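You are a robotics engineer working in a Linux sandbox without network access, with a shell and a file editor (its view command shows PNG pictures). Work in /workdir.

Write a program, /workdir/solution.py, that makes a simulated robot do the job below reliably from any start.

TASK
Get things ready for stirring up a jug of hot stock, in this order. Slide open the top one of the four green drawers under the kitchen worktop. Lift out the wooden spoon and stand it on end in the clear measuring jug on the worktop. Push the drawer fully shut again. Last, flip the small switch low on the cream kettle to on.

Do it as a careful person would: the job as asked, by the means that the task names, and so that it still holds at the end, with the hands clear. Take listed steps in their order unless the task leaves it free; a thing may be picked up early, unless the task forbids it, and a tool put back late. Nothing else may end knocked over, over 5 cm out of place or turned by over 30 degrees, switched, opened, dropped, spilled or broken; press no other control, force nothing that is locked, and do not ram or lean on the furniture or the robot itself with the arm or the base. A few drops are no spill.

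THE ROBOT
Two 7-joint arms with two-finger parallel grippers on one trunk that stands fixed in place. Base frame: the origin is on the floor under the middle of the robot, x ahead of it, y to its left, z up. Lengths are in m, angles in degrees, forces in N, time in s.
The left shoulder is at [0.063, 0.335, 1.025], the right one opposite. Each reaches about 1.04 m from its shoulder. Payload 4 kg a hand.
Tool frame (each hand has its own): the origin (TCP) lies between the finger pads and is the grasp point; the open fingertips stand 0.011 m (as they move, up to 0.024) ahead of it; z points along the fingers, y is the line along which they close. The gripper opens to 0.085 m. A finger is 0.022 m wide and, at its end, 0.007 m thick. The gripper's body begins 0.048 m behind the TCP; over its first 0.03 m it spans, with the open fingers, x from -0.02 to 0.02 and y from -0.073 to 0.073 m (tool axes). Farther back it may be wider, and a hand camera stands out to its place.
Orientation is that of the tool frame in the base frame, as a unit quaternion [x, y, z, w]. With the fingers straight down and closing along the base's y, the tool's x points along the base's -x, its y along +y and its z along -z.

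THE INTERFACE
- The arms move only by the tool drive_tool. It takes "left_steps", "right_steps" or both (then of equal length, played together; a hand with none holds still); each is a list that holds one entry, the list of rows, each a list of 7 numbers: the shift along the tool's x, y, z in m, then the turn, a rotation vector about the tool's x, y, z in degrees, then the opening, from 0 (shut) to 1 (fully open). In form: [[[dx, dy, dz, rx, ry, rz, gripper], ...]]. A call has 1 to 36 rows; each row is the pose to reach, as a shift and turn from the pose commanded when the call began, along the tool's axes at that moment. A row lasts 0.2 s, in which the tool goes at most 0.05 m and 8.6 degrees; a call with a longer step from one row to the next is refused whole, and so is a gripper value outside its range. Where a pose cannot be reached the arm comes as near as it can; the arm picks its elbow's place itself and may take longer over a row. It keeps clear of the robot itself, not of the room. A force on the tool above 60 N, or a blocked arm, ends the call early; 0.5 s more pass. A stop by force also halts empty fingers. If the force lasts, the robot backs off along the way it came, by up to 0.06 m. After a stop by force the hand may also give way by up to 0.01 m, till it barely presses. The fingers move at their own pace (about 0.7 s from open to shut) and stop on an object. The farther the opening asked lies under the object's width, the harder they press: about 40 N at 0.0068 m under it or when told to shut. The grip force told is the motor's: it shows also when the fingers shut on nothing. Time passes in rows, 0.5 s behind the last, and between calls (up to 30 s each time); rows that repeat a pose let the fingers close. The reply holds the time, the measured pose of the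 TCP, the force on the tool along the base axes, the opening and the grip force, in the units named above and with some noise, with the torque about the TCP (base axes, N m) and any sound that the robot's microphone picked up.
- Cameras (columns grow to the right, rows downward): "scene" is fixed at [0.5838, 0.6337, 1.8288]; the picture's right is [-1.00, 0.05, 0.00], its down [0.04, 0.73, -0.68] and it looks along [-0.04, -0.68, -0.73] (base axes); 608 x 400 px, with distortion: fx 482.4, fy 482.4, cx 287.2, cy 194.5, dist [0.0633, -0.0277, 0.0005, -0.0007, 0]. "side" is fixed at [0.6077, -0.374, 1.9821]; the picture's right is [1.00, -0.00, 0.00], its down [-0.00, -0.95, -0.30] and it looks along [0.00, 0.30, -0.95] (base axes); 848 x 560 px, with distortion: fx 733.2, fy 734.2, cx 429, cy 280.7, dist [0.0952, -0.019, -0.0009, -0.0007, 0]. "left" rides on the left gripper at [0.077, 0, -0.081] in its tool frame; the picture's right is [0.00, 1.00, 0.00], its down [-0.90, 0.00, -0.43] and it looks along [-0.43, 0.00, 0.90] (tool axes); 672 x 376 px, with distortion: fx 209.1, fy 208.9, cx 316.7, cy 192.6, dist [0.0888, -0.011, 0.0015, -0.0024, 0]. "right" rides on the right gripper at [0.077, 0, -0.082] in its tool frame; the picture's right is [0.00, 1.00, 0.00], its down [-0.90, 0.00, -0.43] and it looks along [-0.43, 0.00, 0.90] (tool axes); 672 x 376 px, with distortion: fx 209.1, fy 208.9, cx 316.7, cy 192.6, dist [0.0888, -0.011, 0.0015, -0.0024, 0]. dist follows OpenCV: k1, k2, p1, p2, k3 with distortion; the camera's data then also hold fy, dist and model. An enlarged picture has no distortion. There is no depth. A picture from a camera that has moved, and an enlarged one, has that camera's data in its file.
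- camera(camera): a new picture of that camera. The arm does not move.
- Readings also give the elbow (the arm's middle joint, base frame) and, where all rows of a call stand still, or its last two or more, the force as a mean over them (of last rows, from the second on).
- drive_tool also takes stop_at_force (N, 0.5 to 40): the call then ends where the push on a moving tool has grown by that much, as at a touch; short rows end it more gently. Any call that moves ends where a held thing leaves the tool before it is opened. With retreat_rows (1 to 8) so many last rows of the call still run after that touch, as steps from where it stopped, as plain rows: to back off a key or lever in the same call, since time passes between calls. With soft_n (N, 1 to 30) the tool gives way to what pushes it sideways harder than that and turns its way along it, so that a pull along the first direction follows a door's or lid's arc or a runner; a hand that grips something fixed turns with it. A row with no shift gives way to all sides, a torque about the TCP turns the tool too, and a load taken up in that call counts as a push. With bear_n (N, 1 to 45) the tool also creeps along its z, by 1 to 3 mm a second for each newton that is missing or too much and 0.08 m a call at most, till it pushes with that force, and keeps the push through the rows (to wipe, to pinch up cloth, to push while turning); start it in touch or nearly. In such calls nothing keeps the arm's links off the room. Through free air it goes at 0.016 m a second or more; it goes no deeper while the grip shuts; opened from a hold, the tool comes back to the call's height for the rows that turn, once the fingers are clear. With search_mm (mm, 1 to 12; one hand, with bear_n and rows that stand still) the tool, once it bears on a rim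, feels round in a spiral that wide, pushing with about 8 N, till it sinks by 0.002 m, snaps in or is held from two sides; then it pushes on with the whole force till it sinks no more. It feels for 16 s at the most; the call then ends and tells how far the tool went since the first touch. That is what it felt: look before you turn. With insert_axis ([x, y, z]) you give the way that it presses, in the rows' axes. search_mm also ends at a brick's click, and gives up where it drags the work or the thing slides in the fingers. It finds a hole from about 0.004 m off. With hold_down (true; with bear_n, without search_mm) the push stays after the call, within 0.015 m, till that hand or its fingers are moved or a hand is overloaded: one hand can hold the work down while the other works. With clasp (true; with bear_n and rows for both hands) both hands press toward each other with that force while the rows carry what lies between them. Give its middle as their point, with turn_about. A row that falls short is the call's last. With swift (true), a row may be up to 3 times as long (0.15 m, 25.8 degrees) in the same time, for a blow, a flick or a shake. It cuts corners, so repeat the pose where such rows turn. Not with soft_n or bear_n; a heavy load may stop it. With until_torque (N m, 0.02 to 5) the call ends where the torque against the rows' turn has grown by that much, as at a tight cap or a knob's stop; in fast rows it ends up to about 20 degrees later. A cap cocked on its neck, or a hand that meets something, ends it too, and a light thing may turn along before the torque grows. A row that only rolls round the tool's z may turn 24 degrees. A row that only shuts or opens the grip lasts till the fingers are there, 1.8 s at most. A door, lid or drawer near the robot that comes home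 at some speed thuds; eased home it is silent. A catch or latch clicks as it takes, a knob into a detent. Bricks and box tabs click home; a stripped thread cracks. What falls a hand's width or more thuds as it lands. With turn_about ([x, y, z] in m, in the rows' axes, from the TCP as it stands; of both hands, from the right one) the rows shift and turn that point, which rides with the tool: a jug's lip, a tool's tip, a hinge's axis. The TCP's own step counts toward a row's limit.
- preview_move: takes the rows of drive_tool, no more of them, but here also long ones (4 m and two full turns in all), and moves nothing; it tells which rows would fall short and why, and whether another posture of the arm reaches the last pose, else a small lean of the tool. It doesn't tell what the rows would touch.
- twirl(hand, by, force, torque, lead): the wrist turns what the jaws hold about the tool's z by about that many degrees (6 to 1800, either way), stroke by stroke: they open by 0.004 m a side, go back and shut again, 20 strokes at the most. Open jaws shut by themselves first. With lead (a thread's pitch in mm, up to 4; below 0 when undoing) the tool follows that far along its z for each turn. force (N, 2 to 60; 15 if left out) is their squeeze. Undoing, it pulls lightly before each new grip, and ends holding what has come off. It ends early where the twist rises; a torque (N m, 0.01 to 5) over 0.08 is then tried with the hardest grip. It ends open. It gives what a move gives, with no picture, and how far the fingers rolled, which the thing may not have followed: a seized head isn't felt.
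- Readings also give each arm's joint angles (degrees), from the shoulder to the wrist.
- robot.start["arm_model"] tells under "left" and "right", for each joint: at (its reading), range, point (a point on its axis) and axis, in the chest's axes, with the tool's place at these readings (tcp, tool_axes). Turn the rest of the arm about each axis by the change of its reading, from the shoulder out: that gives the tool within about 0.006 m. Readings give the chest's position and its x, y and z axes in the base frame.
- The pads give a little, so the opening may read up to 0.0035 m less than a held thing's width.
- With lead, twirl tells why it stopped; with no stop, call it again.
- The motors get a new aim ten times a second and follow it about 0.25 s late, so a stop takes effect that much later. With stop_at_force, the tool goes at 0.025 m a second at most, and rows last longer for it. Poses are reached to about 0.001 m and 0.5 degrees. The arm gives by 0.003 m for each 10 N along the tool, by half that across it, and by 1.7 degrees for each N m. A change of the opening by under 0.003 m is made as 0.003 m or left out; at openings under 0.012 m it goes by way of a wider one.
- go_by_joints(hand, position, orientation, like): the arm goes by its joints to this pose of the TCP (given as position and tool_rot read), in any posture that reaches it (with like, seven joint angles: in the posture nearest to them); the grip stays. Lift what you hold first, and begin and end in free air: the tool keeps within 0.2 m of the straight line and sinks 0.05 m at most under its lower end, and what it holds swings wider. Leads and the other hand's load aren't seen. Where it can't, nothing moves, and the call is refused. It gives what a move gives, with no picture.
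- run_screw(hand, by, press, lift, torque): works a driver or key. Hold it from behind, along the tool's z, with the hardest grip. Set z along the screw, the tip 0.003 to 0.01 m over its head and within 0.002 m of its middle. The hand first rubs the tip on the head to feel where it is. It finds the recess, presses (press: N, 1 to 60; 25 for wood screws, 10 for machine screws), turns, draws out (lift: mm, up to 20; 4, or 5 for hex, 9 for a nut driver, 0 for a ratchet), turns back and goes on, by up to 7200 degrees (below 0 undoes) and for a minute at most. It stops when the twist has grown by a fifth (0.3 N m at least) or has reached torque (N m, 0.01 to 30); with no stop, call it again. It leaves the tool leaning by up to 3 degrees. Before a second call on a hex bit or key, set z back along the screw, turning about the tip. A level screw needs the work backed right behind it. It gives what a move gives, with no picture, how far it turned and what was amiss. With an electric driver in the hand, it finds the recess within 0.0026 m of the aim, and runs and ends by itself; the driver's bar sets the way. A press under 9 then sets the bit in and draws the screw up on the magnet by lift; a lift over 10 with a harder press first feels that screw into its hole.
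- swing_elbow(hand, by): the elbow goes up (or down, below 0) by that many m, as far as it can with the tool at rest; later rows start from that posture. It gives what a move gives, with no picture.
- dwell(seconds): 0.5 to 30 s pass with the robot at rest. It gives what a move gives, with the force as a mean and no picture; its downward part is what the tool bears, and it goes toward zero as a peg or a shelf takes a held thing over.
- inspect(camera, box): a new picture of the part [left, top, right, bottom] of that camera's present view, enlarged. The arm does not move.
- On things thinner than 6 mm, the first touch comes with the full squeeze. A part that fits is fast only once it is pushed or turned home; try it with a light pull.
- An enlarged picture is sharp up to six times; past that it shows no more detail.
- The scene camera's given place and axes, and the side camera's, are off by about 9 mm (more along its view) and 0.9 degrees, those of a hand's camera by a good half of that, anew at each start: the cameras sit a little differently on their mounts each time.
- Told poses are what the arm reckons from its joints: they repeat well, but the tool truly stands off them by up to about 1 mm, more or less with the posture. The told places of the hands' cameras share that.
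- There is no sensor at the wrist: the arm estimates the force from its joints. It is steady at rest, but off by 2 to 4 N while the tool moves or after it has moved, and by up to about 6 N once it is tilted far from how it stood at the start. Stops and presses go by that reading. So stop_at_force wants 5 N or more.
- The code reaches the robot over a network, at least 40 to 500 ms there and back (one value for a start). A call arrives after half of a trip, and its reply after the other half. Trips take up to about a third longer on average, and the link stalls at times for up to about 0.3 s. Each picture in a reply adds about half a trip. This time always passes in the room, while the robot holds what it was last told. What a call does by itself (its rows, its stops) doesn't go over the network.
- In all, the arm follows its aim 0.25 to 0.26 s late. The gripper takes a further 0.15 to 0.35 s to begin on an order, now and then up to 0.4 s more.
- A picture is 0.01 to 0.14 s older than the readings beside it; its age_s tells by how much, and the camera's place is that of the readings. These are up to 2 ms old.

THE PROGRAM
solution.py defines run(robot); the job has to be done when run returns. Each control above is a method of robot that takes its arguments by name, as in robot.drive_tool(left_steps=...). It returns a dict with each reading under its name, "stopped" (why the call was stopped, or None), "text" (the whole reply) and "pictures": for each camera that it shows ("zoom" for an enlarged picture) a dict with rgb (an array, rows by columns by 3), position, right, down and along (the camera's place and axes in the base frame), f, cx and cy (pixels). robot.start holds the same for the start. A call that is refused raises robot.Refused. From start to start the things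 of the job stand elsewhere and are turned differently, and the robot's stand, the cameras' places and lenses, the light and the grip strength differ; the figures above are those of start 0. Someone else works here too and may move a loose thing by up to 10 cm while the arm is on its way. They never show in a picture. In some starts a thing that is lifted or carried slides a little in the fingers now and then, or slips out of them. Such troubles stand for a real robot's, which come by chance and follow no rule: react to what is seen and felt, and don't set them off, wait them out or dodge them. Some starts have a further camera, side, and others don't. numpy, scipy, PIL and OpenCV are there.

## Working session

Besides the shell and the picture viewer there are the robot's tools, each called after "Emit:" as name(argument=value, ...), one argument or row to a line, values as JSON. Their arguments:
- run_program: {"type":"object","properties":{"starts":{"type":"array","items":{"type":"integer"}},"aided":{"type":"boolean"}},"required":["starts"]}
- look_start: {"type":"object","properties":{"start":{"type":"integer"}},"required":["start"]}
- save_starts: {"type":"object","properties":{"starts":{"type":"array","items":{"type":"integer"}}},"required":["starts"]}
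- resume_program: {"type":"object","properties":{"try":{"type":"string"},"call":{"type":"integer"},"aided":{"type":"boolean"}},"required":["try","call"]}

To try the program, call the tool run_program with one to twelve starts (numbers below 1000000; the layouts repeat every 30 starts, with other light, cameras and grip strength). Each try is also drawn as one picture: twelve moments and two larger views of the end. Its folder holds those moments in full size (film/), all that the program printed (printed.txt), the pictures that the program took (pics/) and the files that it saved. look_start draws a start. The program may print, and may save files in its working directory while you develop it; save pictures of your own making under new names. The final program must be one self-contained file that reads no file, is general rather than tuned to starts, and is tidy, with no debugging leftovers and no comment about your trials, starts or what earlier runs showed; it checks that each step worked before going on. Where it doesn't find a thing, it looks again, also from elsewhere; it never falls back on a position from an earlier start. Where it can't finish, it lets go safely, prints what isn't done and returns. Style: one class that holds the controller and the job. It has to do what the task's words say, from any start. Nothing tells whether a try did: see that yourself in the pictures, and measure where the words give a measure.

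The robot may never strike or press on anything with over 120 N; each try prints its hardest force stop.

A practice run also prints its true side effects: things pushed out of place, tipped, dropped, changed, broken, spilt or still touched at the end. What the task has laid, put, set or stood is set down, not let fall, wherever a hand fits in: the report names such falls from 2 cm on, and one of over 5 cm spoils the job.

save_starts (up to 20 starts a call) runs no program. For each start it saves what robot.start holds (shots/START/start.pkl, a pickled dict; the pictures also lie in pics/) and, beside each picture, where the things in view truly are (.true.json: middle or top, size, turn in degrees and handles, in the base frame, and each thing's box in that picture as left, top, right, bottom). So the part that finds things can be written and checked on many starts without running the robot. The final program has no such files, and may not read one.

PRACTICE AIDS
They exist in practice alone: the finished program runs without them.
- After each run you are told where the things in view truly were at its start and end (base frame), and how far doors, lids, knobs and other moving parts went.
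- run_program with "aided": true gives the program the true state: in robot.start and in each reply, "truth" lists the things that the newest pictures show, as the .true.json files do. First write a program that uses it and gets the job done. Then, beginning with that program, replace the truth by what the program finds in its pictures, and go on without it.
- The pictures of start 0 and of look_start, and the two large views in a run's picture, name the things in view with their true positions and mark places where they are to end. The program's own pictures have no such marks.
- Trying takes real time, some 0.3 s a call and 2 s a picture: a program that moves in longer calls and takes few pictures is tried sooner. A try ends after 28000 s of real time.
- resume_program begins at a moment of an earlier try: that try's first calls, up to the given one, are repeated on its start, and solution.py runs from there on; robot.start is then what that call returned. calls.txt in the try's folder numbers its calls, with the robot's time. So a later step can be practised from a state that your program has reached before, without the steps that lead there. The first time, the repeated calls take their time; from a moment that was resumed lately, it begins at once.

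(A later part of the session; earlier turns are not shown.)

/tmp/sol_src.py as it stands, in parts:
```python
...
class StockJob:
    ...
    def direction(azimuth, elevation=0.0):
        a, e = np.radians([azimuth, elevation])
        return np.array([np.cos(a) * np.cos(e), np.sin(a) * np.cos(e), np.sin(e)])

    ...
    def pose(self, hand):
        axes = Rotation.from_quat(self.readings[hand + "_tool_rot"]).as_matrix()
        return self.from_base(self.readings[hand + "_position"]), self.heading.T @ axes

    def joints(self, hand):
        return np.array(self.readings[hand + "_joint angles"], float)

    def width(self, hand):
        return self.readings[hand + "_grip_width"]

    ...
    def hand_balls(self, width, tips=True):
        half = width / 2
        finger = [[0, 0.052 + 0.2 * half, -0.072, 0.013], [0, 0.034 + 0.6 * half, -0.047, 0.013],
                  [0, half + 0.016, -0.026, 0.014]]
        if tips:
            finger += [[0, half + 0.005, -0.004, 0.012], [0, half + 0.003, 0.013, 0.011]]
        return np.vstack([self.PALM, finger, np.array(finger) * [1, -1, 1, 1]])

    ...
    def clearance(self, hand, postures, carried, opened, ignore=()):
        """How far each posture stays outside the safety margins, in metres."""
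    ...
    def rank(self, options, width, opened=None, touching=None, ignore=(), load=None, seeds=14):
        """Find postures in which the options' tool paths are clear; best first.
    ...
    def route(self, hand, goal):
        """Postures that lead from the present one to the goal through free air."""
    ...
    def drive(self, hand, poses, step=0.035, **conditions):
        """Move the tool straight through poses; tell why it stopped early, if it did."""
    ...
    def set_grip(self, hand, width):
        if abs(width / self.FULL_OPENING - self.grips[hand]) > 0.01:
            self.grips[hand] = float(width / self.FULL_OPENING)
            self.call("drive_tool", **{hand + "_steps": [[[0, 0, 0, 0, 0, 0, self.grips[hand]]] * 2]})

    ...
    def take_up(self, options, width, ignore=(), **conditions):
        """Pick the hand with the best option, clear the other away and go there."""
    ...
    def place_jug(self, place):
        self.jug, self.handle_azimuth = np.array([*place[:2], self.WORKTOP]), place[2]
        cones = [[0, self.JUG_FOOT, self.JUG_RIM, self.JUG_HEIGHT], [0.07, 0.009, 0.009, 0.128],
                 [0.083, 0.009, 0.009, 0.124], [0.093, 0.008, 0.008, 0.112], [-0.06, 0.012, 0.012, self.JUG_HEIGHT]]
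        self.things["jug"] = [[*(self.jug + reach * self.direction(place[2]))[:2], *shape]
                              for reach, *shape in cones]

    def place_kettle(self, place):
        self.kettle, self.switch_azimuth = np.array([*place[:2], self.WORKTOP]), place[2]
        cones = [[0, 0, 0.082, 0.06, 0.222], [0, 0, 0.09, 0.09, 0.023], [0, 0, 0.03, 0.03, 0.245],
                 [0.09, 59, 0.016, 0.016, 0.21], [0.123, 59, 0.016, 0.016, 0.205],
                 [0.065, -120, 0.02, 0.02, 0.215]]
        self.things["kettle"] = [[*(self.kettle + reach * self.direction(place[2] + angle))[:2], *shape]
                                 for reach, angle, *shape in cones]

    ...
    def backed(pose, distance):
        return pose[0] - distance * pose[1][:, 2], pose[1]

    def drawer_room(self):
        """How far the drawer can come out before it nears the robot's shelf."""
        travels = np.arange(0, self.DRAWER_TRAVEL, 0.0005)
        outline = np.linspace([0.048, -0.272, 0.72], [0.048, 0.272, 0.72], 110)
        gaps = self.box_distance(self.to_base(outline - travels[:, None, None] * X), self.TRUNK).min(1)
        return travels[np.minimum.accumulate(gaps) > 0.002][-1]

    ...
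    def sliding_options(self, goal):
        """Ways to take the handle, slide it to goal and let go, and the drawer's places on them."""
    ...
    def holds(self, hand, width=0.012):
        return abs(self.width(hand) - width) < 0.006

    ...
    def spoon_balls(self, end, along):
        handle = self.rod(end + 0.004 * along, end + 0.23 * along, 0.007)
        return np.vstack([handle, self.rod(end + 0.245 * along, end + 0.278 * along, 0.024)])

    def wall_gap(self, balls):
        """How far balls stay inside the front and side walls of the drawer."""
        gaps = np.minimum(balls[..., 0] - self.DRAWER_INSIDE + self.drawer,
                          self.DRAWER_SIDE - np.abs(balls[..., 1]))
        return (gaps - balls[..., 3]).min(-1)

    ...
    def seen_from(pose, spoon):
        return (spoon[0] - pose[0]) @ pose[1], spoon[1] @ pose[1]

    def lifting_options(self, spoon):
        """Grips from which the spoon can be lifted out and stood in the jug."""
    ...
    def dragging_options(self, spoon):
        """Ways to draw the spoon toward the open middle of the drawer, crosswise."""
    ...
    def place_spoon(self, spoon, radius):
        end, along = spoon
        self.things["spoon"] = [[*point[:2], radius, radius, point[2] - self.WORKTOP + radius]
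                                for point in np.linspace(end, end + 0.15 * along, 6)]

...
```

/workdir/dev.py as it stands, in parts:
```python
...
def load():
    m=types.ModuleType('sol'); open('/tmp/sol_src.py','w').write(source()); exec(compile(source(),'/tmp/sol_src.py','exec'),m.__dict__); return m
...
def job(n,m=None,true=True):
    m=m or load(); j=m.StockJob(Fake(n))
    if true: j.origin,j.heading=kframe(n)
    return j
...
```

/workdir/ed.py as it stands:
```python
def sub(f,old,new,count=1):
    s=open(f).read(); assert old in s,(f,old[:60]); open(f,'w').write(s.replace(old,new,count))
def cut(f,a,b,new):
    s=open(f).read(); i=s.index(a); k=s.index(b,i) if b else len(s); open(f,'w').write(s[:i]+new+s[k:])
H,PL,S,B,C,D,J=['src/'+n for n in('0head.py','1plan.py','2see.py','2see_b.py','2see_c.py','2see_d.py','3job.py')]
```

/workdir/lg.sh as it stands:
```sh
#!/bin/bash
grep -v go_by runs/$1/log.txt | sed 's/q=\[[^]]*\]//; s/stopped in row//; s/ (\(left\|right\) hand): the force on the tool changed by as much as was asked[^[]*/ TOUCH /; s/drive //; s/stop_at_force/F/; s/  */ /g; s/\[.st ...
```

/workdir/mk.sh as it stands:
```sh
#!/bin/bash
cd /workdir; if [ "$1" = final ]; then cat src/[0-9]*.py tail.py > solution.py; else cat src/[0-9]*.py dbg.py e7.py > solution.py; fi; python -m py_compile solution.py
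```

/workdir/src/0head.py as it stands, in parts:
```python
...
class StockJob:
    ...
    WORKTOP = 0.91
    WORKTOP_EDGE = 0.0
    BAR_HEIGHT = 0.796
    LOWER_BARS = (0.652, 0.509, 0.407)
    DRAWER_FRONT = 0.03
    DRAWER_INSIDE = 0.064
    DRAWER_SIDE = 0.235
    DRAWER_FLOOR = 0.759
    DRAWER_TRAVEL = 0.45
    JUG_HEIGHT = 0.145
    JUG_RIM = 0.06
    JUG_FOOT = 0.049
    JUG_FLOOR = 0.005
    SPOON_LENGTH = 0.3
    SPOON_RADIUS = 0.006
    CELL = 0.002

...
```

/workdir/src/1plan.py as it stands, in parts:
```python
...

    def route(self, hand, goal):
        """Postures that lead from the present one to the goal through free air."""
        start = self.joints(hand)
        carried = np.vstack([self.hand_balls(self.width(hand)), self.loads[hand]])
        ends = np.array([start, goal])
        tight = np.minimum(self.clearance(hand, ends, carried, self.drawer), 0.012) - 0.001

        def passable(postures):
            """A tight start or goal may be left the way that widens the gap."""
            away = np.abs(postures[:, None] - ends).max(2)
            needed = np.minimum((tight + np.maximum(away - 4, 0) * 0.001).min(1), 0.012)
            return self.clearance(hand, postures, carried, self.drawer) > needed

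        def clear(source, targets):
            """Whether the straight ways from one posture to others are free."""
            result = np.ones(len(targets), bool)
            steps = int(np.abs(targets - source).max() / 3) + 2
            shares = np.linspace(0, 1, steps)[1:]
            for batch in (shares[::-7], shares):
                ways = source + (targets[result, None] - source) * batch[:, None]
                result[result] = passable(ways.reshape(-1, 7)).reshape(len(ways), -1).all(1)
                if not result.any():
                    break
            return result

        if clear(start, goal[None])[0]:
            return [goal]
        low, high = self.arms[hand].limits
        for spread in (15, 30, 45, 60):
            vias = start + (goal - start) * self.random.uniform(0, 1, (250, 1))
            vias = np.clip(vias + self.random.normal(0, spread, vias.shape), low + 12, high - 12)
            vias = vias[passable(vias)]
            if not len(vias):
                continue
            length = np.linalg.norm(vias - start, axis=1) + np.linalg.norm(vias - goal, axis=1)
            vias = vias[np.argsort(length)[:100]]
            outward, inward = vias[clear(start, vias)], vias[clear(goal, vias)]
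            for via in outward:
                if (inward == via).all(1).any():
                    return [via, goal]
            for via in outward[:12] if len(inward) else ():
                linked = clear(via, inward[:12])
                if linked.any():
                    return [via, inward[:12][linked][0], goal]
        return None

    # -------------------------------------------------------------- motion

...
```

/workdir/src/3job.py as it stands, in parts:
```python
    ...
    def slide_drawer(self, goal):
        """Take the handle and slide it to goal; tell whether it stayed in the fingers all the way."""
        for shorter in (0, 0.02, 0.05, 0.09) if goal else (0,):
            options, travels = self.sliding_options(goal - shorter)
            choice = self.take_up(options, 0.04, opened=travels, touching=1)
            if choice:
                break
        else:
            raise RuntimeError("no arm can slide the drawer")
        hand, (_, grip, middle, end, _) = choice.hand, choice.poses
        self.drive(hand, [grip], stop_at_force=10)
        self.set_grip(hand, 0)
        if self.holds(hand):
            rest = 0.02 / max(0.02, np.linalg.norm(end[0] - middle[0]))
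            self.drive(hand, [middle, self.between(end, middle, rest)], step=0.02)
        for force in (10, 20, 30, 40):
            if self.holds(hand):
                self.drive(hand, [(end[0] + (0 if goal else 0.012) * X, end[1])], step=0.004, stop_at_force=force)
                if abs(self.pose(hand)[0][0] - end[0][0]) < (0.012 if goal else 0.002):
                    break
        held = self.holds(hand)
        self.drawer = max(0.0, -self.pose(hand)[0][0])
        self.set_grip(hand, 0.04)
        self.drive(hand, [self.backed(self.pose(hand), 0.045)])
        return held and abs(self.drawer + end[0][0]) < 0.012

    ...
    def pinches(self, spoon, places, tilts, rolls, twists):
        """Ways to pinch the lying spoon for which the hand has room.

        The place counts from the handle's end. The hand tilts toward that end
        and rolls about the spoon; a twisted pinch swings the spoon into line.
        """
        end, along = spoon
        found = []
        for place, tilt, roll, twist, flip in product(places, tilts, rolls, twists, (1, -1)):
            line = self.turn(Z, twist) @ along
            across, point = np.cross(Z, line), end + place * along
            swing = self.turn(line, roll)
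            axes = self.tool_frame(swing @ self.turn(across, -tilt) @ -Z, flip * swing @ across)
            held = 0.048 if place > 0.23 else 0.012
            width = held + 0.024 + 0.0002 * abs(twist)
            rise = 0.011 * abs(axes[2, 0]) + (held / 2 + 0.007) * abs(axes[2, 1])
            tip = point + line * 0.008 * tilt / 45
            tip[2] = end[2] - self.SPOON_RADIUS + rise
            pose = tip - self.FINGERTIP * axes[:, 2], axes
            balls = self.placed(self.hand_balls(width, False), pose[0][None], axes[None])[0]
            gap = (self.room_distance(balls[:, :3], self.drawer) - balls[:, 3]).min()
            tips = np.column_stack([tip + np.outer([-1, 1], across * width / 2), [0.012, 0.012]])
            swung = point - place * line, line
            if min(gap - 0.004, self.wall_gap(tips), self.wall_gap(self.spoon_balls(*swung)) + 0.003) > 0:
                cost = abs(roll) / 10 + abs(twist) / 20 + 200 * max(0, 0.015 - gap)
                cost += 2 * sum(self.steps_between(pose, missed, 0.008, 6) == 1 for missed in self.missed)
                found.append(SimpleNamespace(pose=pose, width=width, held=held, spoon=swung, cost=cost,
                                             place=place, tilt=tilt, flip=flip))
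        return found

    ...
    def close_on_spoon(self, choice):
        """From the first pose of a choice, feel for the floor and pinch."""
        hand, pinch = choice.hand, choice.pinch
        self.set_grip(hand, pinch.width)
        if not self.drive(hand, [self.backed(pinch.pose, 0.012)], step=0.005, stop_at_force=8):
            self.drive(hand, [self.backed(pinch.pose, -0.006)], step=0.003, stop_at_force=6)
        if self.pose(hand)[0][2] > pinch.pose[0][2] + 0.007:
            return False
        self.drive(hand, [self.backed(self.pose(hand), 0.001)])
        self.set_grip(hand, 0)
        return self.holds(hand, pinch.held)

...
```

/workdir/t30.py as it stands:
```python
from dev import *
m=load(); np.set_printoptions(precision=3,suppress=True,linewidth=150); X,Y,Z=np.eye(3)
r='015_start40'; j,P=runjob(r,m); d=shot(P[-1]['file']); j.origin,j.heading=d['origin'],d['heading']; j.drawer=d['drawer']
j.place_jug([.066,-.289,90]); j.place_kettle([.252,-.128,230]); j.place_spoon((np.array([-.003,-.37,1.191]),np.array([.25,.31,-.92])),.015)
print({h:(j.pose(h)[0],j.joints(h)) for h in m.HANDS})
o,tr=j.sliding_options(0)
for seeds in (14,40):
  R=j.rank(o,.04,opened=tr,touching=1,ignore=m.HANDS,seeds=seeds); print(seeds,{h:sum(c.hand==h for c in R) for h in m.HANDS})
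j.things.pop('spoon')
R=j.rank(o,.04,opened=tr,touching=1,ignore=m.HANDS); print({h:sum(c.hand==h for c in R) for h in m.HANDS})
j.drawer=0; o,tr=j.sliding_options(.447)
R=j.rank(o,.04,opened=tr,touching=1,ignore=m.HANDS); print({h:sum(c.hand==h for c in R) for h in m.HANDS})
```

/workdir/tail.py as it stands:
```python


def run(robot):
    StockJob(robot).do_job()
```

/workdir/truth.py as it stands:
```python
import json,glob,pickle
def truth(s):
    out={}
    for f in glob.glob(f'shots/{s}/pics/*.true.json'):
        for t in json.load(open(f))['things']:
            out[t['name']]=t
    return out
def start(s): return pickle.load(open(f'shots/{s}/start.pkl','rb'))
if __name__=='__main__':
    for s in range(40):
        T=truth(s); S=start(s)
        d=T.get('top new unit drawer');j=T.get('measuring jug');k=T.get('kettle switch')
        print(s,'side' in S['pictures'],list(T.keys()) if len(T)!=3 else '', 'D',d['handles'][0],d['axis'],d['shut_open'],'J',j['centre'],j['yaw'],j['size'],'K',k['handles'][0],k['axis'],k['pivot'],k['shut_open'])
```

View /workdir/runs/015_start40/film.png

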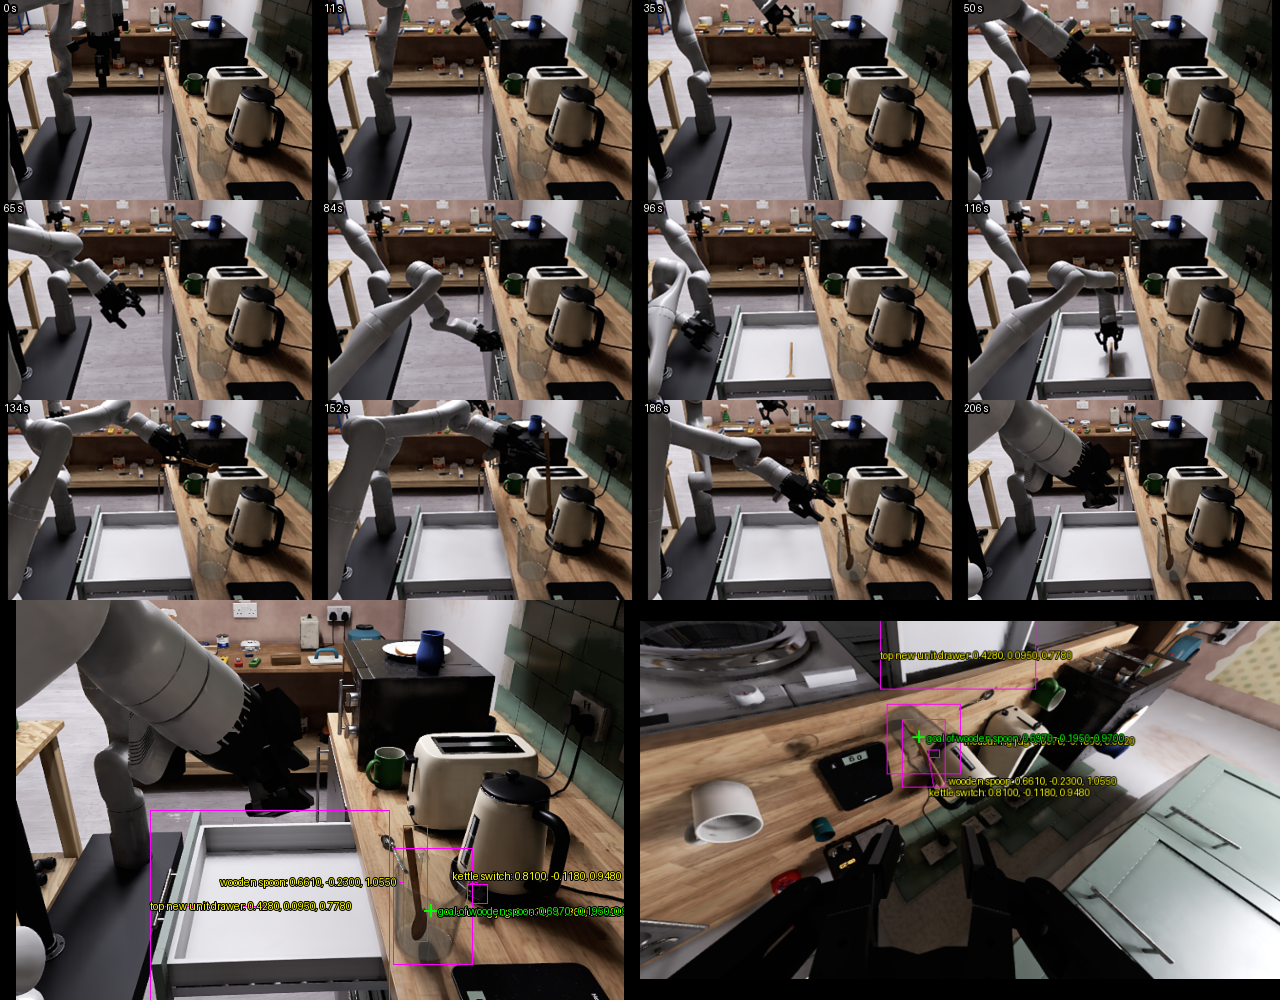

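```bash
cd /workdir && cp -r src src_bak2 && cat > /tmp/e.py <<'EOF'
import sys; sys.path.insert(0,'/workdir')
from ed import *
cut(PL,'    def route(self','    # -------------------------------------------------------------- motion','''    def route(self, hand, goal):
        """Postures that lead from the present one to the goal through free air."""
        carried = np.vstack([self.hand_balls(self.width(hand)), self.loads[hand]])
        ends = np.array([self.joints(hand), goal])
        tight = np.minimum(self.clearance(hand, ends, carried, self.drawer), 0.012) - 0.001
        low, high = self.arms[hand].limits

        def passable(sources, targets):
            """What share of each straight way is free; a tight end may be left as the gap widens."""
            steps = np.ceil(np.abs(targets - sources).max(1) / 3 + 0.01)
            free, alive = np.zeros(len(targets)), np.arange(len(targets))
            while len(alive):
                shares = np.minimum((free[alive, None] + np.arange(1, 7)) / steps[alive, None], 1)
                postures = (sources[alive, None] + (targets - sources)[alive, None] * shares[..., None]).reshape(-1, 7)
                away = np.abs(postures[:, None] - ends).max(2)
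                needed = np.minimum((tight + np.maximum(away - 4, 0) * 0.0006).min(1), 0.012)
                good = (self.clearance(hand, postures, carried, self.drawer) > needed).reshape(shares.shape)
                free[alive] += good.cumprod(1).sum(1)
                alive = alive[good.all(1) & (free[alive] < steps[alive])]
            return np.minimum(free / steps, 1)

        trees = [[[posture]] for posture in ends]
        for _ in range(14):
            tips = [np.array([branch[-1] for branch in tree]) for tree in trees]
            pairs = np.column_stack([np.arange(len(tips[0])), np.linalg.norm(tips[0][:, None] - tips[1], axis=2).argmin(1)])
            pairs = np.vstack([pairs[-60:], [[0, k] for k in range(len(tips[1]))][-60:]])
            linked = pairs[passable(tips[0][pairs[:, 0]], tips[1][pairs[:, 1]]) == 1]
            if len(linked):
                way = min((np.array(trees[0][a] + trees[1][b][::-1]) for a, b in linked),
                          key=lambda way: np.linalg.norm(np.diff(way, axis=0), axis=1).sum())
                taken = [0]
                while taken[-1] < len(way) - 1:
                    ahead = way[taken[-1] + 1:]
                    free = passable(np.tile(way[taken[-1]], (len(ahead), 1)), ahead) == 1
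                    taken.append(taken[-1] + 1 + max([0, *np.flatnonzero(free)]))
                return list(way[taken[1:]])
            for tree, tip in zip(trees, tips):
                aims = ends[0] + (ends[1] - ends[0]) * self.random.uniform(0, 1, (100, 1))
                aims += self.random.normal(0, 1, aims.shape) * self.random.uniform(15, 70, (100, 1))
                aims = np.clip(aims, low + 12, high - 12)
                parents = np.linalg.norm(aims[:, None] - tip, axis=2).argmin(1)
                parents[::3] = self.random.integers(len(tip), size=len(parents[::3]))
                strides = (aims - tip[parents]) * 0.8 * passable(tip[parents], aims)[:, None]
                tree += [[*tree[parent], tip[parent] + stride] for parent, stride in zip(parents, strides)
                         if np.abs(stride).max() > 4]
        return None

''')
EOF
python /tmp/e.py; cat >> t30.py <<'EOF'
j.drawer=d['drawer']; j.place_spoon((np.array([-.003,-.37,1.191]),np.array([.25,.31,-.92])),.015)
o,tr=j.sliding_options(0)
for c in j.rank(o,.04,opened=tr,touching=1,seeds=40):
    t=time.time(); w=j.route(c.hand,c.posture); print(c.posture.round(),w and len(w),w and np.abs(np.diff([j.joints('right')]+w,axis=0)).max(1).round(),round(time.time()-t,2))
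EOF
python t30.py
```

```text
{'left': (array([-0.626,  0.564,  1.15 ]), array([ 15.2,  -3.2, 113.6,  86.2,   3.1,  92.5, -91.6])), 'right': (array([-0.161, -0.498,  1.335]), array([ 99.1, -47.4,  48.8,  64.2,  31.7,  94.5, 147.6]))}
14 {'left': 0, 'right': 6}
40 {'left': 0, 'right': 13}
{'left': 0, 'right': 6}
{'left': 0, 'right': 9}
[ 83.  66. -39.  80.  62. 102. 121.] 4 [87. 15. 21.  7.] 0.58
[-94. -70. 145.  79.  66. 106. 116.] None None 2.5
[-94. -70. 144.  79.  67. 107. 116.] None None 2.4
[ 86.  73. -43.  77.  69. 112. 113.] 4 [89. 25. 26. 12.] 0.52
[-94. -70. 144.  79.  67. 107. 116.] None None 2.68
[ 87.  72. -40.  77.  67. 111. -66.] 3 [129.  81.  19.] 0.59
[ 85.  73. -43.  77.  70. 113. -67.] 4 [ 56. 116.  66.  12.] 0.82
[  87.   72.  -40.   77. -112. -111.  114.] None None 2.02
[ -98.  -73.  136.   79. -108. -112.  113.] None None 2.58
```

```bash
cd /workdir && cat > /tmp/e.py <<'EOF'
import sys; sys.path.insert(0,'/workdir')
from ed import *
sub(H,"DRAWER_TRAVEL = 0.45","DRAWER_TRAVEL = 0.46")
sub(J,"""            width = held + 0.024 + 0.0002 * abs(twist)
""","""            width = (held + 0.024 + 0.024 * abs(along @ across)) / (along @ line)
            if width > self.FULL_OPENING:
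                continue
""")
cut(J,'        """From the first pose of a choice, feel','        self.set_grip(hand, 0)\n        return self.holds(hand, pinch.held)','''        """From the first pose of a choice, go down to the floor and pinch; tell whether that worked."""
        hand, pinch = choice.hand, choice.pinch
        self.set_grip(hand, pinch.width)
        self.drive(hand, [self.backed(pinch.pose, 0.015), pinch.pose], step=0.004, stop_at_force=8)
        if self.pose(hand)[0][2] > pinch.pose[0][2] + 0.004:
            return False
''')
cut(J,'        """Take the handle and slide it to goal;','        hand, (_, grip, middle, end, _)','''        """Take the handle and slide it toward goal, as far as an arm can; tell whether that worked."""
        for share in (1, 0.95, 0.88, 0.8, 0.5):
            options, travels = self.sliding_options(goal + (1 - share) * (self.drawer - goal))
            choice = self.take_up(options, 0.04, opened=travels, touching=1)
            if choice:
                break
        else:
            raise RuntimeError("no arm can slide the drawer")
        home = travels[-1] == 0
''')
sub(J,"(0 if goal else 0.012) * X","0.012 * home * X")
sub(J,"< (0.012 if goal else 0.002)","< (0.002 if home else 0.012)")
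sub(J,"return held and abs(self.drawer + end[0][0]) < 0.012","return held and abs(self.drawer - goal) < (0.1 if goal else 0.012)")
EOF
python /tmp/e.py; cat t2.py; grep -n "wooden spoon" -l shots/*/pics/*.true.json | head -3
```

```text
from dev import *
m=load(); X,Y,Z=np.eye(3)
SP={5:(.388,.091,-39,.27),29:(.41,.038,-19,.27),2:(.337,-.095,-59,.2795),9:(.308,.107,176,.26),18:(.335,.017,-177,.27),20:(.25,.034,12,.27),27:(.379,.017,12,.2795)}
for s,(x,y,yaw,d) in SP.items():
    j=job(s,m); j.drawer=d=j.drawer_room(); j.place_jug([.067,-.29,90]); j.place_kettle([.252,-.128,-130])
    a=j.direction(yaw); sp=np.array([x-d,y,.766])-.15*a,a
    print(s,end=' ')
    for it in range(7):
        r=j.rank(j.lifting_options(sp),.04,touching=1,ignore=m.HANDS)
        if r: print('LIFT',r[0].hand[0]); break
        r=j.rank(j.dragging_options(sp),.04,touching=1,ignore=m.HANDS)
        if not r: print('FAIL'); break
        c=r[0]; e,l=j.seen_from(c.poses[1],c.pinch.spoon); P,A=c.poses[-2]; sp=(P+A@e)*[1,1,0]+.766*Z,A@l
        print(len(r),c.hand[0],c.pinch.place,c.pinch.tilt,'->',sp[0][:2].round(2),round(np.degrees(np.arctan2(sp[1][1],sp[1][0]))),end=' | ')
```

```bash
cd /workdir && cat > t31.py <<'EOF'
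from dev import *
import sys
m=load(); X,Y,Z=np.eye(3); rng=np.random.default_rng(int(sys.argv[1]))
for n in range(int(sys.argv[2])):
    s=rng.integers(30); j=job(s,m); j.drawer=d=j.drawer_room(); j.place_jug([.067,-.29,90]); j.place_kettle([.252,-.128,-130])
    while True:
        x,y,yaw=rng.uniform(.15,.47),rng.uniform(-.15,.15),rng.uniform(-180,180); a=j.direction(yaw); sp=np.array([x-d,y,.766])-.15*a,a
        b=j.spoon_balls(*sp)
        if j.wall_gap(b)>.01 and (b[:,0]+d).max()<.56 and b[:,0].min()<.02: break
    t=time.time(); out=f'{s} d={d:.2f} ({x:.2f},{y:.2f},{yaw:.0f}) '
    for it in range(7):
        j.doubt=0; r=j.rank(j.lifting_options(sp),.04,touching=1,ignore=m.HANDS)
        if r: out+='LIFT'; break
        for j.doubt in (0,-.003,-.006):
            r=j.rank(j.dragging_options(sp),.04,touching=1,ignore=m.HANDS)
            if r: break
        if not r: out+=f'FAIL {sp[0][:2].round(3)} {(sp[0]+.3*sp[1])[:2].round(3)}'; break
        c=r[0]; e,l=j.seen_from(c.poses[1],c.pinch.spoon); P,A=c.poses[-2]; sp=(P+A@e)*[1,1,0]+.766*Z,A@l
        out+=f'{c.pinch.place}/{c.pinch.tilt}/w{c.pinch.width*1000:.0f}/{j.doubt} | '
    print(out,round(time.time()-t),flush=True)
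EOF
(timeout 500 python t31.py 1 30 > /tmp/a1.txt &  timeout 500 python t31.py 2 30 > /tmp/a2.txt; wait); cat /tmp/a1.txt /tmp/a2.txt | grep -v ') LIFT'; cat /tmp/a?.txt | wc -l
```

```text
10 d=0.46 (0.42,0.03,-86) 0.08/40/w59/0 | LIFT 5
18 d=0.27 (0.42,0.00,4) 0.016/45/w47/0 | 0.04/15/w47/0 | LIFT 7
29 d=0.27 (0.43,0.11,-10) 0.016/45/w36/0 | 0.04/30/w36/0 | LIFT 8
29 d=0.27 (0.29,0.03,-171) 0.263/0/w72/0 | LIFT 6
28 d=0.46 (0.43,0.05,-92) 0.2/-40/w73/0 | LIFT 5
20 d=0.27 (0.22,0.10,-157) 0.2/0/w36/0 | LIFT 5
9 d=0.26 (0.38,0.05,-25) 0.016/40/w36/0 | 0.04/15/w36/0 | LIFT 7
2 d=0.28 (0.27,-0.02,59) 0.024/0/w47/0 | LIFT 4
29 d=0.27 (0.32,-0.11,167) 0.263/-15/w72/0 | LIFT 5
17 d=0.46 (0.43,0.05,126) 0.2/-15/w47/0 | LIFT 5
20 d=0.27 (0.36,-0.03,6) 0.016/15/w36/0 | LIFT 6
23 d=0.46 (0.43,-0.02,141) 0.2/-15/w36/0 | LIFT 7
2 d=0.28 (0.26,0.01,-102) 0.2/45/w73/0 | LIFT 3
3 d=0.36 (0.33,0.04,2) 0.04/0/w36/0 | LIFT 7
13 d=0.46 (0.40,-0.03,171) 0.2/0/w36/0 | LIFT 10
18 d=0.27 (0.33,-0.06,-142) 0.263/-30/w72/0 | LIFT 4
17 d=0.46 (0.44,0.05,-106) 0.2/-30/w73/0 | LIFT 4
3 d=0.36 (0.35,0.06,141) 0.263/0/w72/0 | LIFT 6
21 d=0.46 (0.46,0.06,86) 0.08/45/w73/0 | LIFT 5
7 d=0.46 (0.46,-0.07,-87) 0.08/45/w73/0 | LIFT 4
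60
```

```bash
cd /workdir && ./mk.sh
```

```text
(no output)
```

Emit:
run_program(
  starts=[36,40,37,38],
  aided=true,
)

```text
start 36: the program ran to its end; ended at 336 s after 136 calls; force stops 0; side effects: none; picture: runs/016_start36/film.png
truly, at the start (base frame, m): top new unit drawer middle [1.025, 0.145, 0.778], slid to 0.0 (shut 0.0, open 0.475); measuring jug middle [0.847, -0.13, 0.982], turned 90.0 degrees; kettle switch middle [0.96, -0.068, 0.948], turned to 0.0 degrees (shut 0.0, open 14.0)
truly, at the end (base frame, m): top new unit drawer middle [1.025, 0.145, 0.778], slid to 0.0004 (shut 0.0, open 0.475); wooden spoon middle [0.846, -0.19, 1.035], turned 97.0 degrees; measuring jug middle [0.846, -0.13, 0.982], turned 91.0 degrees; kettle switch middle [0.961, -0.067, 0.939], turned to 14.0 degrees (shut 0.0, open 14.0); kettle lid middle [1.034, 0.014, 1.125], turned to -0.0 degrees (shut 0.0, open 82.0); kettle middle [1.043, -0.013, 1.024], turned -70.0 degrees; teaspoon middle [0.848, 0.12, 0.917], turned 100.0 degrees; kettle base middle [1.032, 0.017, 0.921], turned -70.0 degrees; toaster browning dial middle [0.91, 0.25, 0.948], turned to 100.0 degrees (shut 0.0, open 250.0); toaster lever middle [1.019, 0.28, 1.036], slid to -0.0 (shut 0.0, open 0.076); toaster cancel button middle [0.913, 0.31, 0.948], slid to -0.0 (shut 0.0, open 0.002); kitchen scale middle [0.978, -0.3, 0.919], turned -90.0 degrees; toaster middle [1.05, 0.28, 1.005], turned -90.0 degrees; kitchen scale tare button middle [0.892, -0.355, 0.929], slid to -0.0 (shut 0.0, open 0.002); washing machine soap drawer middle [0.885, -0.256, 0.75], slid to 0.0 (shut 0.0, open 0.2)
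truly, parts that move: top new unit drawer slides from 0 (shut) to 475 (open) mm: 0 at the start, 0 to 458.5 on the way, 0.4 at the end; kettle switch turns from 0 (shut) to 14 (open) degrees: 0 at the start, 0 to 14 on the way, 14 at the end; kettle lid turns from 0 (shut) to 82 (open) degrees: -0 at the start, -0 to -0 on the way, -0 at the end; toaster browning dial turns from 0 (shut) to 250 (open) degrees: 100 at the start, 100 to 100 on the way, 100 at the end; kitchen scale tare button slides from 0 (shut) to 2 (open) mm: -0 at the start, -0 to -0 on the way, -0 at the end; washing machine soap drawer slides from 0 (shut) to 200 (open) mm: 0 at the start, 0 to 0 on the way, 0 at the end; washing machine program dial turns from 0 (shut) to 315 (open) degrees: -0 at the start, -0 to -0 on the way, -0 at the end; toaster cancel button slides from 0 (shut) to 2 (open) mm: -0 at the start, -0 to -0 on the way, -0 at the end
The spoon stands in the jug, the drawer is shut and the kettle is on.

start 40: the program ran to its end; ended at 299 s after 125 calls; force stops 0; side effects: none; picture: runs/016_start40/film.png
truly, at the start (base frame, m): top new unit drawer middle [0.875, 0.095, 0.778], slid to 0.0 (shut 0.0, open 0.475); measuring jug middle [0.697, -0.18, 0.982], turned 90.0 degrees; kettle switch middle [0.81, -0.118, 0.948], turned to 0.0 degrees (shut 0.0, open 14.0)
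truly, at the end (base frame, m): top new unit drawer middle [0.875, 0.095, 0.778], slid to 0.0 (shut 0.0, open 0.475); wooden spoon middle [0.662, -0.231, 1.054], turned 47.0 degrees; measuring jug middle [0.697, -0.18, 0.982], turned 90.0 degrees; kettle switch middle [0.811, -0.117, 0.939], turned to 14.0 degrees (shut 0.0, open 14.0); kettle lid middle [0.884, -0.036, 1.125], turned to -0.0 degrees (shut 0.0, open 82.0); kettle middle [0.893, -0.062, 1.024], turned -70.0 degrees; kettle base middle [0.882, -0.033, 0.921], turned -70.0 degrees; teaspoon middle [0.698, 0.07, 0.917], turned 100.0 degrees; kitchen scale middle [0.828, -0.35, 0.919], turned -90.0 degrees; kitchen scale tare button middle [0.742, -0.405, 0.929], slid to -0.0 (shut 0.0, open 0.002); toaster browning dial middle [0.759, 0.2, 0.948], turned to 100.0 degrees (shut 0.0, open 250.0); toaster lever middle [0.869, 0.23, 1.036], slid to -0.0 (shut 0.0, open 0.076); toaster middle [0.9, 0.23, 1.005], turned -90.0 degrees; toaster cancel button middle [0.763, 0.26, 0.948], slid to -0.0 (shut 0.0, open 0.002); washing machine soap drawer middle [0.735, -0.306, 0.75], slid to 0.0 (shut 0.0, open 0.2); kettle cord middle [1.124, -0.105, 0.946]
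truly, parts that move: top new unit drawer slides from 0 (shut) to 475 (open) mm: 0 at the start, 0 to 457.5 on the way, 0 at the end; kettle switch turns from 0 (shut) to 14 (open) degrees: 0 at the start, 0 to 14 on the way, 14 at the end; kettle lid turns from 0 (shut) to 82 (open) degrees: -0 at the start, -0 to -0 on the way, -0 at the end; toaster browning dial turns from 0 (shut) to 250 (open) degrees: 100 at the start, 100 to 100 on the way, 100 at the end; toaster lever slides from 0 (shut) to 76 (open) mm: -0 at the start, -0 to -0 on the way, -0 at the end; toaster cancel button slides from 0 (shut) to 2 (open) mm: -0 at the start, -0 to -0 on the way, -0 at the end; microwave power dial turns from 0 (shut) to 180 (open) degrees: 180 at the start, 180 to 180 on the way, 180 at the end; microwave timer dial turns from 0 (shut) to 300 (open) degrees: 0 at the start, 0 to 0 on the way, 0 at the end
The spoon stands in the jug, the drawer is shut and the kettle is on.

start 37: the program ran to its end; ended at 333 s after 125 calls; force stops 0; side effects: none; picture: runs/016_start37/film.png
truly, at the start (base frame, m): top new unit drawer middle [0.925, 0.145, 0.778], slid to 0.0 (shut 0.0, open 0.475); measuring jug middle [0.747, -0.13, 0.982], turned 90.0 degrees; kettle switch middle [0.86, -0.068, 0.948], turned to 0.0 degrees (shut 0.0, open 14.0)
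truly, at the end (base frame, m): top new unit drawer middle [0.925, 0.145, 0.778], slid to 0.0 (shut 0.0, open 0.475); wooden spoon middle [0.721, -0.188, 1.055], turned 57.0 degrees; measuring jug middle [0.747, -0.13, 0.982], turned 90.0 degrees; kettle switch middle [0.861, -0.067, 0.939], turned to 14.0 degrees (shut 0.0, open 14.0); kettle lid middle [0.934, 0.014, 1.125], turned to -0.0 degrees (shut 0.0, open 82.0); kettle middle [0.943, -0.013, 1.024], turned -70.0 degrees; teaspoon middle [0.748, 0.12, 0.917], turned 100.0 degrees; kettle base middle [0.932, 0.017, 0.921], turned -70.0 degrees; toaster browning dial middle [0.81, 0.25, 0.948], turned to 100.0 degrees (shut 0.0, open 250.0); toaster lever middle [0.919, 0.28, 1.036], slid to -0.0 (shut 0.0, open 0.076); toaster cancel button middle [0.813, 0.31, 0.948], slid to -0.0 (shut 0.0, open 0.002); grout float middle [-0.42, -0.12, 0.855], turned 84.0 degrees; kitchen scale middle [0.878, -0.3, 0.919], turned -90.0 degrees; toaster middle [0.95, 0.28, 1.005], turned -90.0 degrees; kitchen scale tare button middle [0.792, -0.355, 0.929], slid to -0.0 (shut 0.0, open 0.002); washing machine soap drawer middle [0.785, -0.256, 0.75], slid to 0.0 (shut 0.0, open 0.2)
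truly, parts that move: top new unit drawer slides from 0 (shut) to 475 (open) mm: 0 at the start, 0 to 456.4 on the way, 0 at the end; kettle switch turns from 0 (shut) to 14 (open) degrees: 0 at the start, 0 to 14 on the way, 14 at the end; kettle lid turns from 0 (shut) to 82 (open) degrees: -0 at the start, -0 to -0 on the way, -0 at the end; toaster browning dial turns from 0 (shut) to 250 (open) degrees: 100 at the start, 100 to 100 on the way, 100 at the end; toaster lever slides from 0 (shut) to 76 (open) mm: -0 at the start, -0 to -0 on the way, -0 at the end; toaster cancel button slides from 0 (shut) to 2 (open) mm: -0 at the start, -0 to -0 on the way, -0 at the end; microwave power dial turns from 0 (shut) to 180 (open) degrees: 180 at the start, 180 to 180 on the way, 180 at the end; microwave timer dial turns from 0 (shut) to 300 (open) degrees: 0 at the start, 0 to 0 on the way, 0 at the end
The spoon stands in the jug, the drawer is shut and the kettle is on.

start 38: the program ran to its end; ended at 295 s after 120 calls; force stops 0; side effects: none; picture: runs/016_start38/film.png
truly, at the start (base frame, m): top new unit drawer middle [0.834, 0.332, 0.778], slid to 0.0 (shut 0.0, open 0.475); measuring jug middle [0.903, 0.012, 0.982], turned 135.0 degrees; kettle switch middle [0.939, 0.136, 0.948], turned to 0.0 degrees (shut 0.0, open 14.0); microwave power dial middle [0.355, 0.506, 1.104], turned to 180.0 degrees (shut 0.0, open 180.0); milk jug middle [0.479, 0.674, 1.23], turned 135.0 degrees; slice of bread middle [0.379, 0.776, 1.193]; side plate middle [0.379, 0.775, 1.19], turned 135.0 degrees; microwave door middle [0.212, 0.687, 1.051], turned to 0.0 degrees (shut 0.0, open 100.0); microwave timer dial middle [0.355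, 0.506, 1.007], turned to 0.0 degrees (shut 0.0, open 300.0); microwave turntable middle [0.335, 0.798, 0.958], turned to 0.0 degrees (shut 0.0, open 90.0); mug middle [0.515, 0.444, 0.957], turned -105.0 degrees
truly, at the end (base frame, m): top new unit drawer middle [0.834, 0.332, 0.778], slid to 0.0 (shut 0.0, open 0.475); wooden spoon middle [0.904, -0.047, 1.055], turned 83.0 degrees; measuring jug middle [0.903, 0.012, 0.982], turned 135.0 degrees; kettle switch middle [0.939, 0.137, 0.939], turned to 14.0 degrees (shut 0.0, open 14.0); teaspoon middle [0.727, 0.189, 0.917], turned 145.0 degrees; kettle lid middle [0.933, 0.246, 1.125], turned to -0.0 degrees (shut 0.0, open 82.0); kettle middle [0.958, 0.233, 1.024], turned -25.0 degrees; kettle base middle [0.93, 0.247, 0.921], turned -25.0 degrees; toaster browning dial middle [0.678, 0.325, 0.948], turned to 100.0 degrees (shut 0.0, open 250.0); toaster lever middle [0.735, 0.424, 1.036], slid to -0.0 (shut 0.0, open 0.076); toaster cancel button middle [0.639, 0.37, 0.948], slid to -0.0 (shut 0.0, open 0.002); toaster middle [0.757, 0.445, 1.005], turned -45.0 degrees; grout float middle [0.071, -0.806, 0.855], turned 129.0 degrees; kitchen scale middle [1.116, -0.016, 0.919], turned -45.0 degrees; kitchen scale tare button middle [1.094, -0.115, 0.929], slid to -0.0 (shut 0.0, open 0.002); washing machine soap drawer middle [1.019, -0.05, 0.75], slid to 0.0 (shut 0.0, open 0.2)
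truly, parts that move: top new unit drawer slides from 0 (shut) to 475 (open) mm: 0 at the start, 0 to 458.7 on the way, 0 at the end; kettle switch turns from 0 (shut) to 14 (open) degrees: 0 at the start, 0 to 14 on the way, 14 at the end; microwave power dial turns from 0 (shut) to 180 (open) degrees: 180 at the start, 180 to 180 on the way, 180 at the end; microwave door turns from 0 (shut) to 100 (open) degrees: 0 at the start, 0 to 0 on the way, 0 at the end; microwave timer dial turns from 0 (shut) to 300 (open) degrees: 0 at the start, 0 to 0 on the way, 0 at the end; microwave turntable turns from 0 (shut) to 90 (open) degrees: 0 at the start, 0 to 0 on the way, 0 at the end; toaster lever slides from 0 (shut) to 76 (open) mm: -0 at the start, -0 to -0 on the way, -0 at the end; toaster cancel button slides from 0 (shut) to 2 (open) mm: -0 at the start, -0 to -0 on the way, -0 at the end
The spoon stands in the jug, the drawer is shut and the kettle is on.
```

```bash
cd /workdir; ./lg.sh 016_start36 150 | sed -n '15,200p'
```

```text
>> pick_up_spoon
>> find_spoon
 #46 t=118.6 r p=[-.498 -.002 .816] F=[-.9 -1.5 .6] w=.0851 
>> lying_spoon ([.006,.131,.766],[-.15,-.99,.0],[28.36,.81],('true',[.009,.13,.764],[-.16,-.99,.02]))
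 #50 t=131.9 r p=[-.376 -. 1.066] F=[-1. -.6 1.4] w=.04 
>> pinch right .2 -40 3.2 [-.029,-.071,.785] 8
>> spoon_lies
>> lying_spoon ([.004,.133,.766],[-.15,-.99,.0],[21.42,.61],('true',[.009,.13,.764],[-.16,-.99,.02]))
>> close_on_spoon
 #55 t=143.3 r p=[-.06 -.095 .831] F=[-1.8 -1.4 1.1] w=.0731 
 #56 t=147.1 r p=[-.03 -.07 .785] F=[ .1 -.5 1.2] w=.0731 {'F': 8} 
 #57 t=149.2 r p=[-.029 -.07 .789] F=[ .3 -2.8 4.7] w=.0124 
 #58 t=153.2 r p=[-.197 -.058 .787] F=[-.5 -1.1 6. ] w=.0103 
 #59 t=155.5 r p=[-.197 -.058 .787] F=[-.2 -.1 . ] w=.0736 
 #60 t=156.8 r p=[-.198 -.058 .838] F=[-.6 -1.4 -.6] w=.0736 
>> find_spoon
 #61 t=159.0 r p=[-.198 -.058 .838] F=[-.5 -1.2 -.1] w=.0851 
>> lying_spoon ([-.196,.149,.766],[-.01,-1.0,.0],[29.26,.83],('true',[-.193,.15,.765],[-.02,-1.0,.02]))
 #70 t=184.1 l p=[-.653 .52 1.15 ] F=[-.4 .5 .4] w=.04 
>> pinch left .08 15 .0 [-.197,.072,.786] 5
>> spoon_lies
>> lying_spoon ([-.195,.151,.766],[-.02,-1.0,.0],[11.85,.7],('true',[-.193,.15,.765],[-.02,-1.0,.02]))
>> close_on_spoon
 #73 t=188.9 l p=[-.197 .088 .844] F=[-.3 2.3 .1] w=.0361 
 #74 t=192.8 l p=[-.197 .073 .785] F=[. 2.5 2.3] w=.0361 {'F': 8} 
 #75 t=194.4 l p=[-.197 .073 .786] F=[-1.1 1.6 3.7] w=.0124 
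 #76 t=197.5 l p=[-.197 .072 .936] F=[.8 1. .4] w=.0124 
>> bring_over_jug
>> watch_spoon
>> match ('shape',1,[.5,-.009,-.002],.63)
>> match ('jug_body',1,[.065,-.29,.0],.38)
>> lower_into_jug
 #82 t=215.7 l p=[ .049 -.283 1.139] F=[-.2 -2.2 -4. ] w=.0124 {'F': 5} 
 #83 t=217.0 l p=[ .049 -.283 1.135] F=[ . . -1.3] w=.0124 {'F': 5} 3 TOUCH [ as far along as the tool got"]
 #84 t=217.8 l p=[ .049 -.282 1.136] F=[-.7 .3 -2.4] w=.0124 
 #85 t=219.9 l p=[ .029 -.339 1.128] F=[-1. -.5 -5.3] w=.012 
 #86 t=221.7 l p=[ .03 -.339 1.129] F=[-.7 -.3 -3.3] w=.0596 
 #87 t=223.5 l p=[-.036 -.32 1.147] F=[-2.4 -.5 -1.4] w=.0596 
>> spoon_stands
 #89 t=229.2 l p=[-.035 -.32 1.146] F=[-1.1 -.4 -1.9] w=.0851 
>> match ('<lambda>',2,[262.312,-.018,.049],.62)
>> standing_spoon ([.07,-.413,1.159],[-.06,.58,-.81],('true',[.078,-.423,1.156],[-.06,.59,-.81]))
>> shut_drawer
 #97 t=247.4 r p=[-.236 -.432 1.302] F=[-.6 -3.3 2.3] w=.0405 
 #103 t=261.7 r p=[-.458 -. .796] F=[ .4 -.8 3.2] w=.0405 {'F': 10} 
 #104 t=263.3 r p=[-.457 . .797] F=[ 1.1 -1. 5.8] w=.0115 
 #105 t=268.6 r p=[-.019 -.002 .797] F=[-2.8 -7.1 5.3] w=.0113 
 #106 t=270.2 r p=[ . -.002 .797] F=[ 2.1 -1.5 .8] w=.0113 {'F': 10} 5 TOUCH ['heard: click',"stopped in row 5 (right hand): the force on the tool cha
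 #107 t=272.7 r p=[ .001 -.002 .797] F=[-1.6 -2.7 .4] w=.04 
 #108 t=273.7 r p=[-.041 -.002 .819] F=[ .5 -1.6 1.9] w=.04 
>> slide_drawer (True,.0)
>> see_drawer
 #109 t=276.9 r p=[-.041 -.002 .82 ] F=[ .5 -2.3 2.4] w=.0851 
>> bar [-.0005,.002,.0] .93
>> look_at_worktop_again
>> match ('jug_body',2,[.069,-.287,.0],.42)
>> match ('kettle_body',2,[.254,-.126,.0],.71)
>> press_switch
 #120 t=305.8 l p=[-.655 .521 1.15 ] F=[-.3 .2 .1] w=.0 
 #125 t=320.7 l p=[ .169 -.204 .989] F=[ .6 -. -.3] w=.0 {'F': 8} 
 #126 t=323.6 l p=[ .168 -.206 .962] F=[-.3 1.5 -.5] w=.0 {'F': 20} ['heard: click']
 #127 t=325.3 l p=[ .167 -.205 .987] F=[ 1.8 -.5 -.8] w=.0 
 #128 t=327.7 l p=[ .131 -.165 1.016] F=[-1. 1.5 -2.5] w=.0 
>> lamp_is_lit
 #129 t=330.1 l p=[ .13 -.166 1.016] F=[-.3 -.3 -3.9] w=.0849 
>> lamp_glow 205.0
>> cpu 40 t 335.6
```

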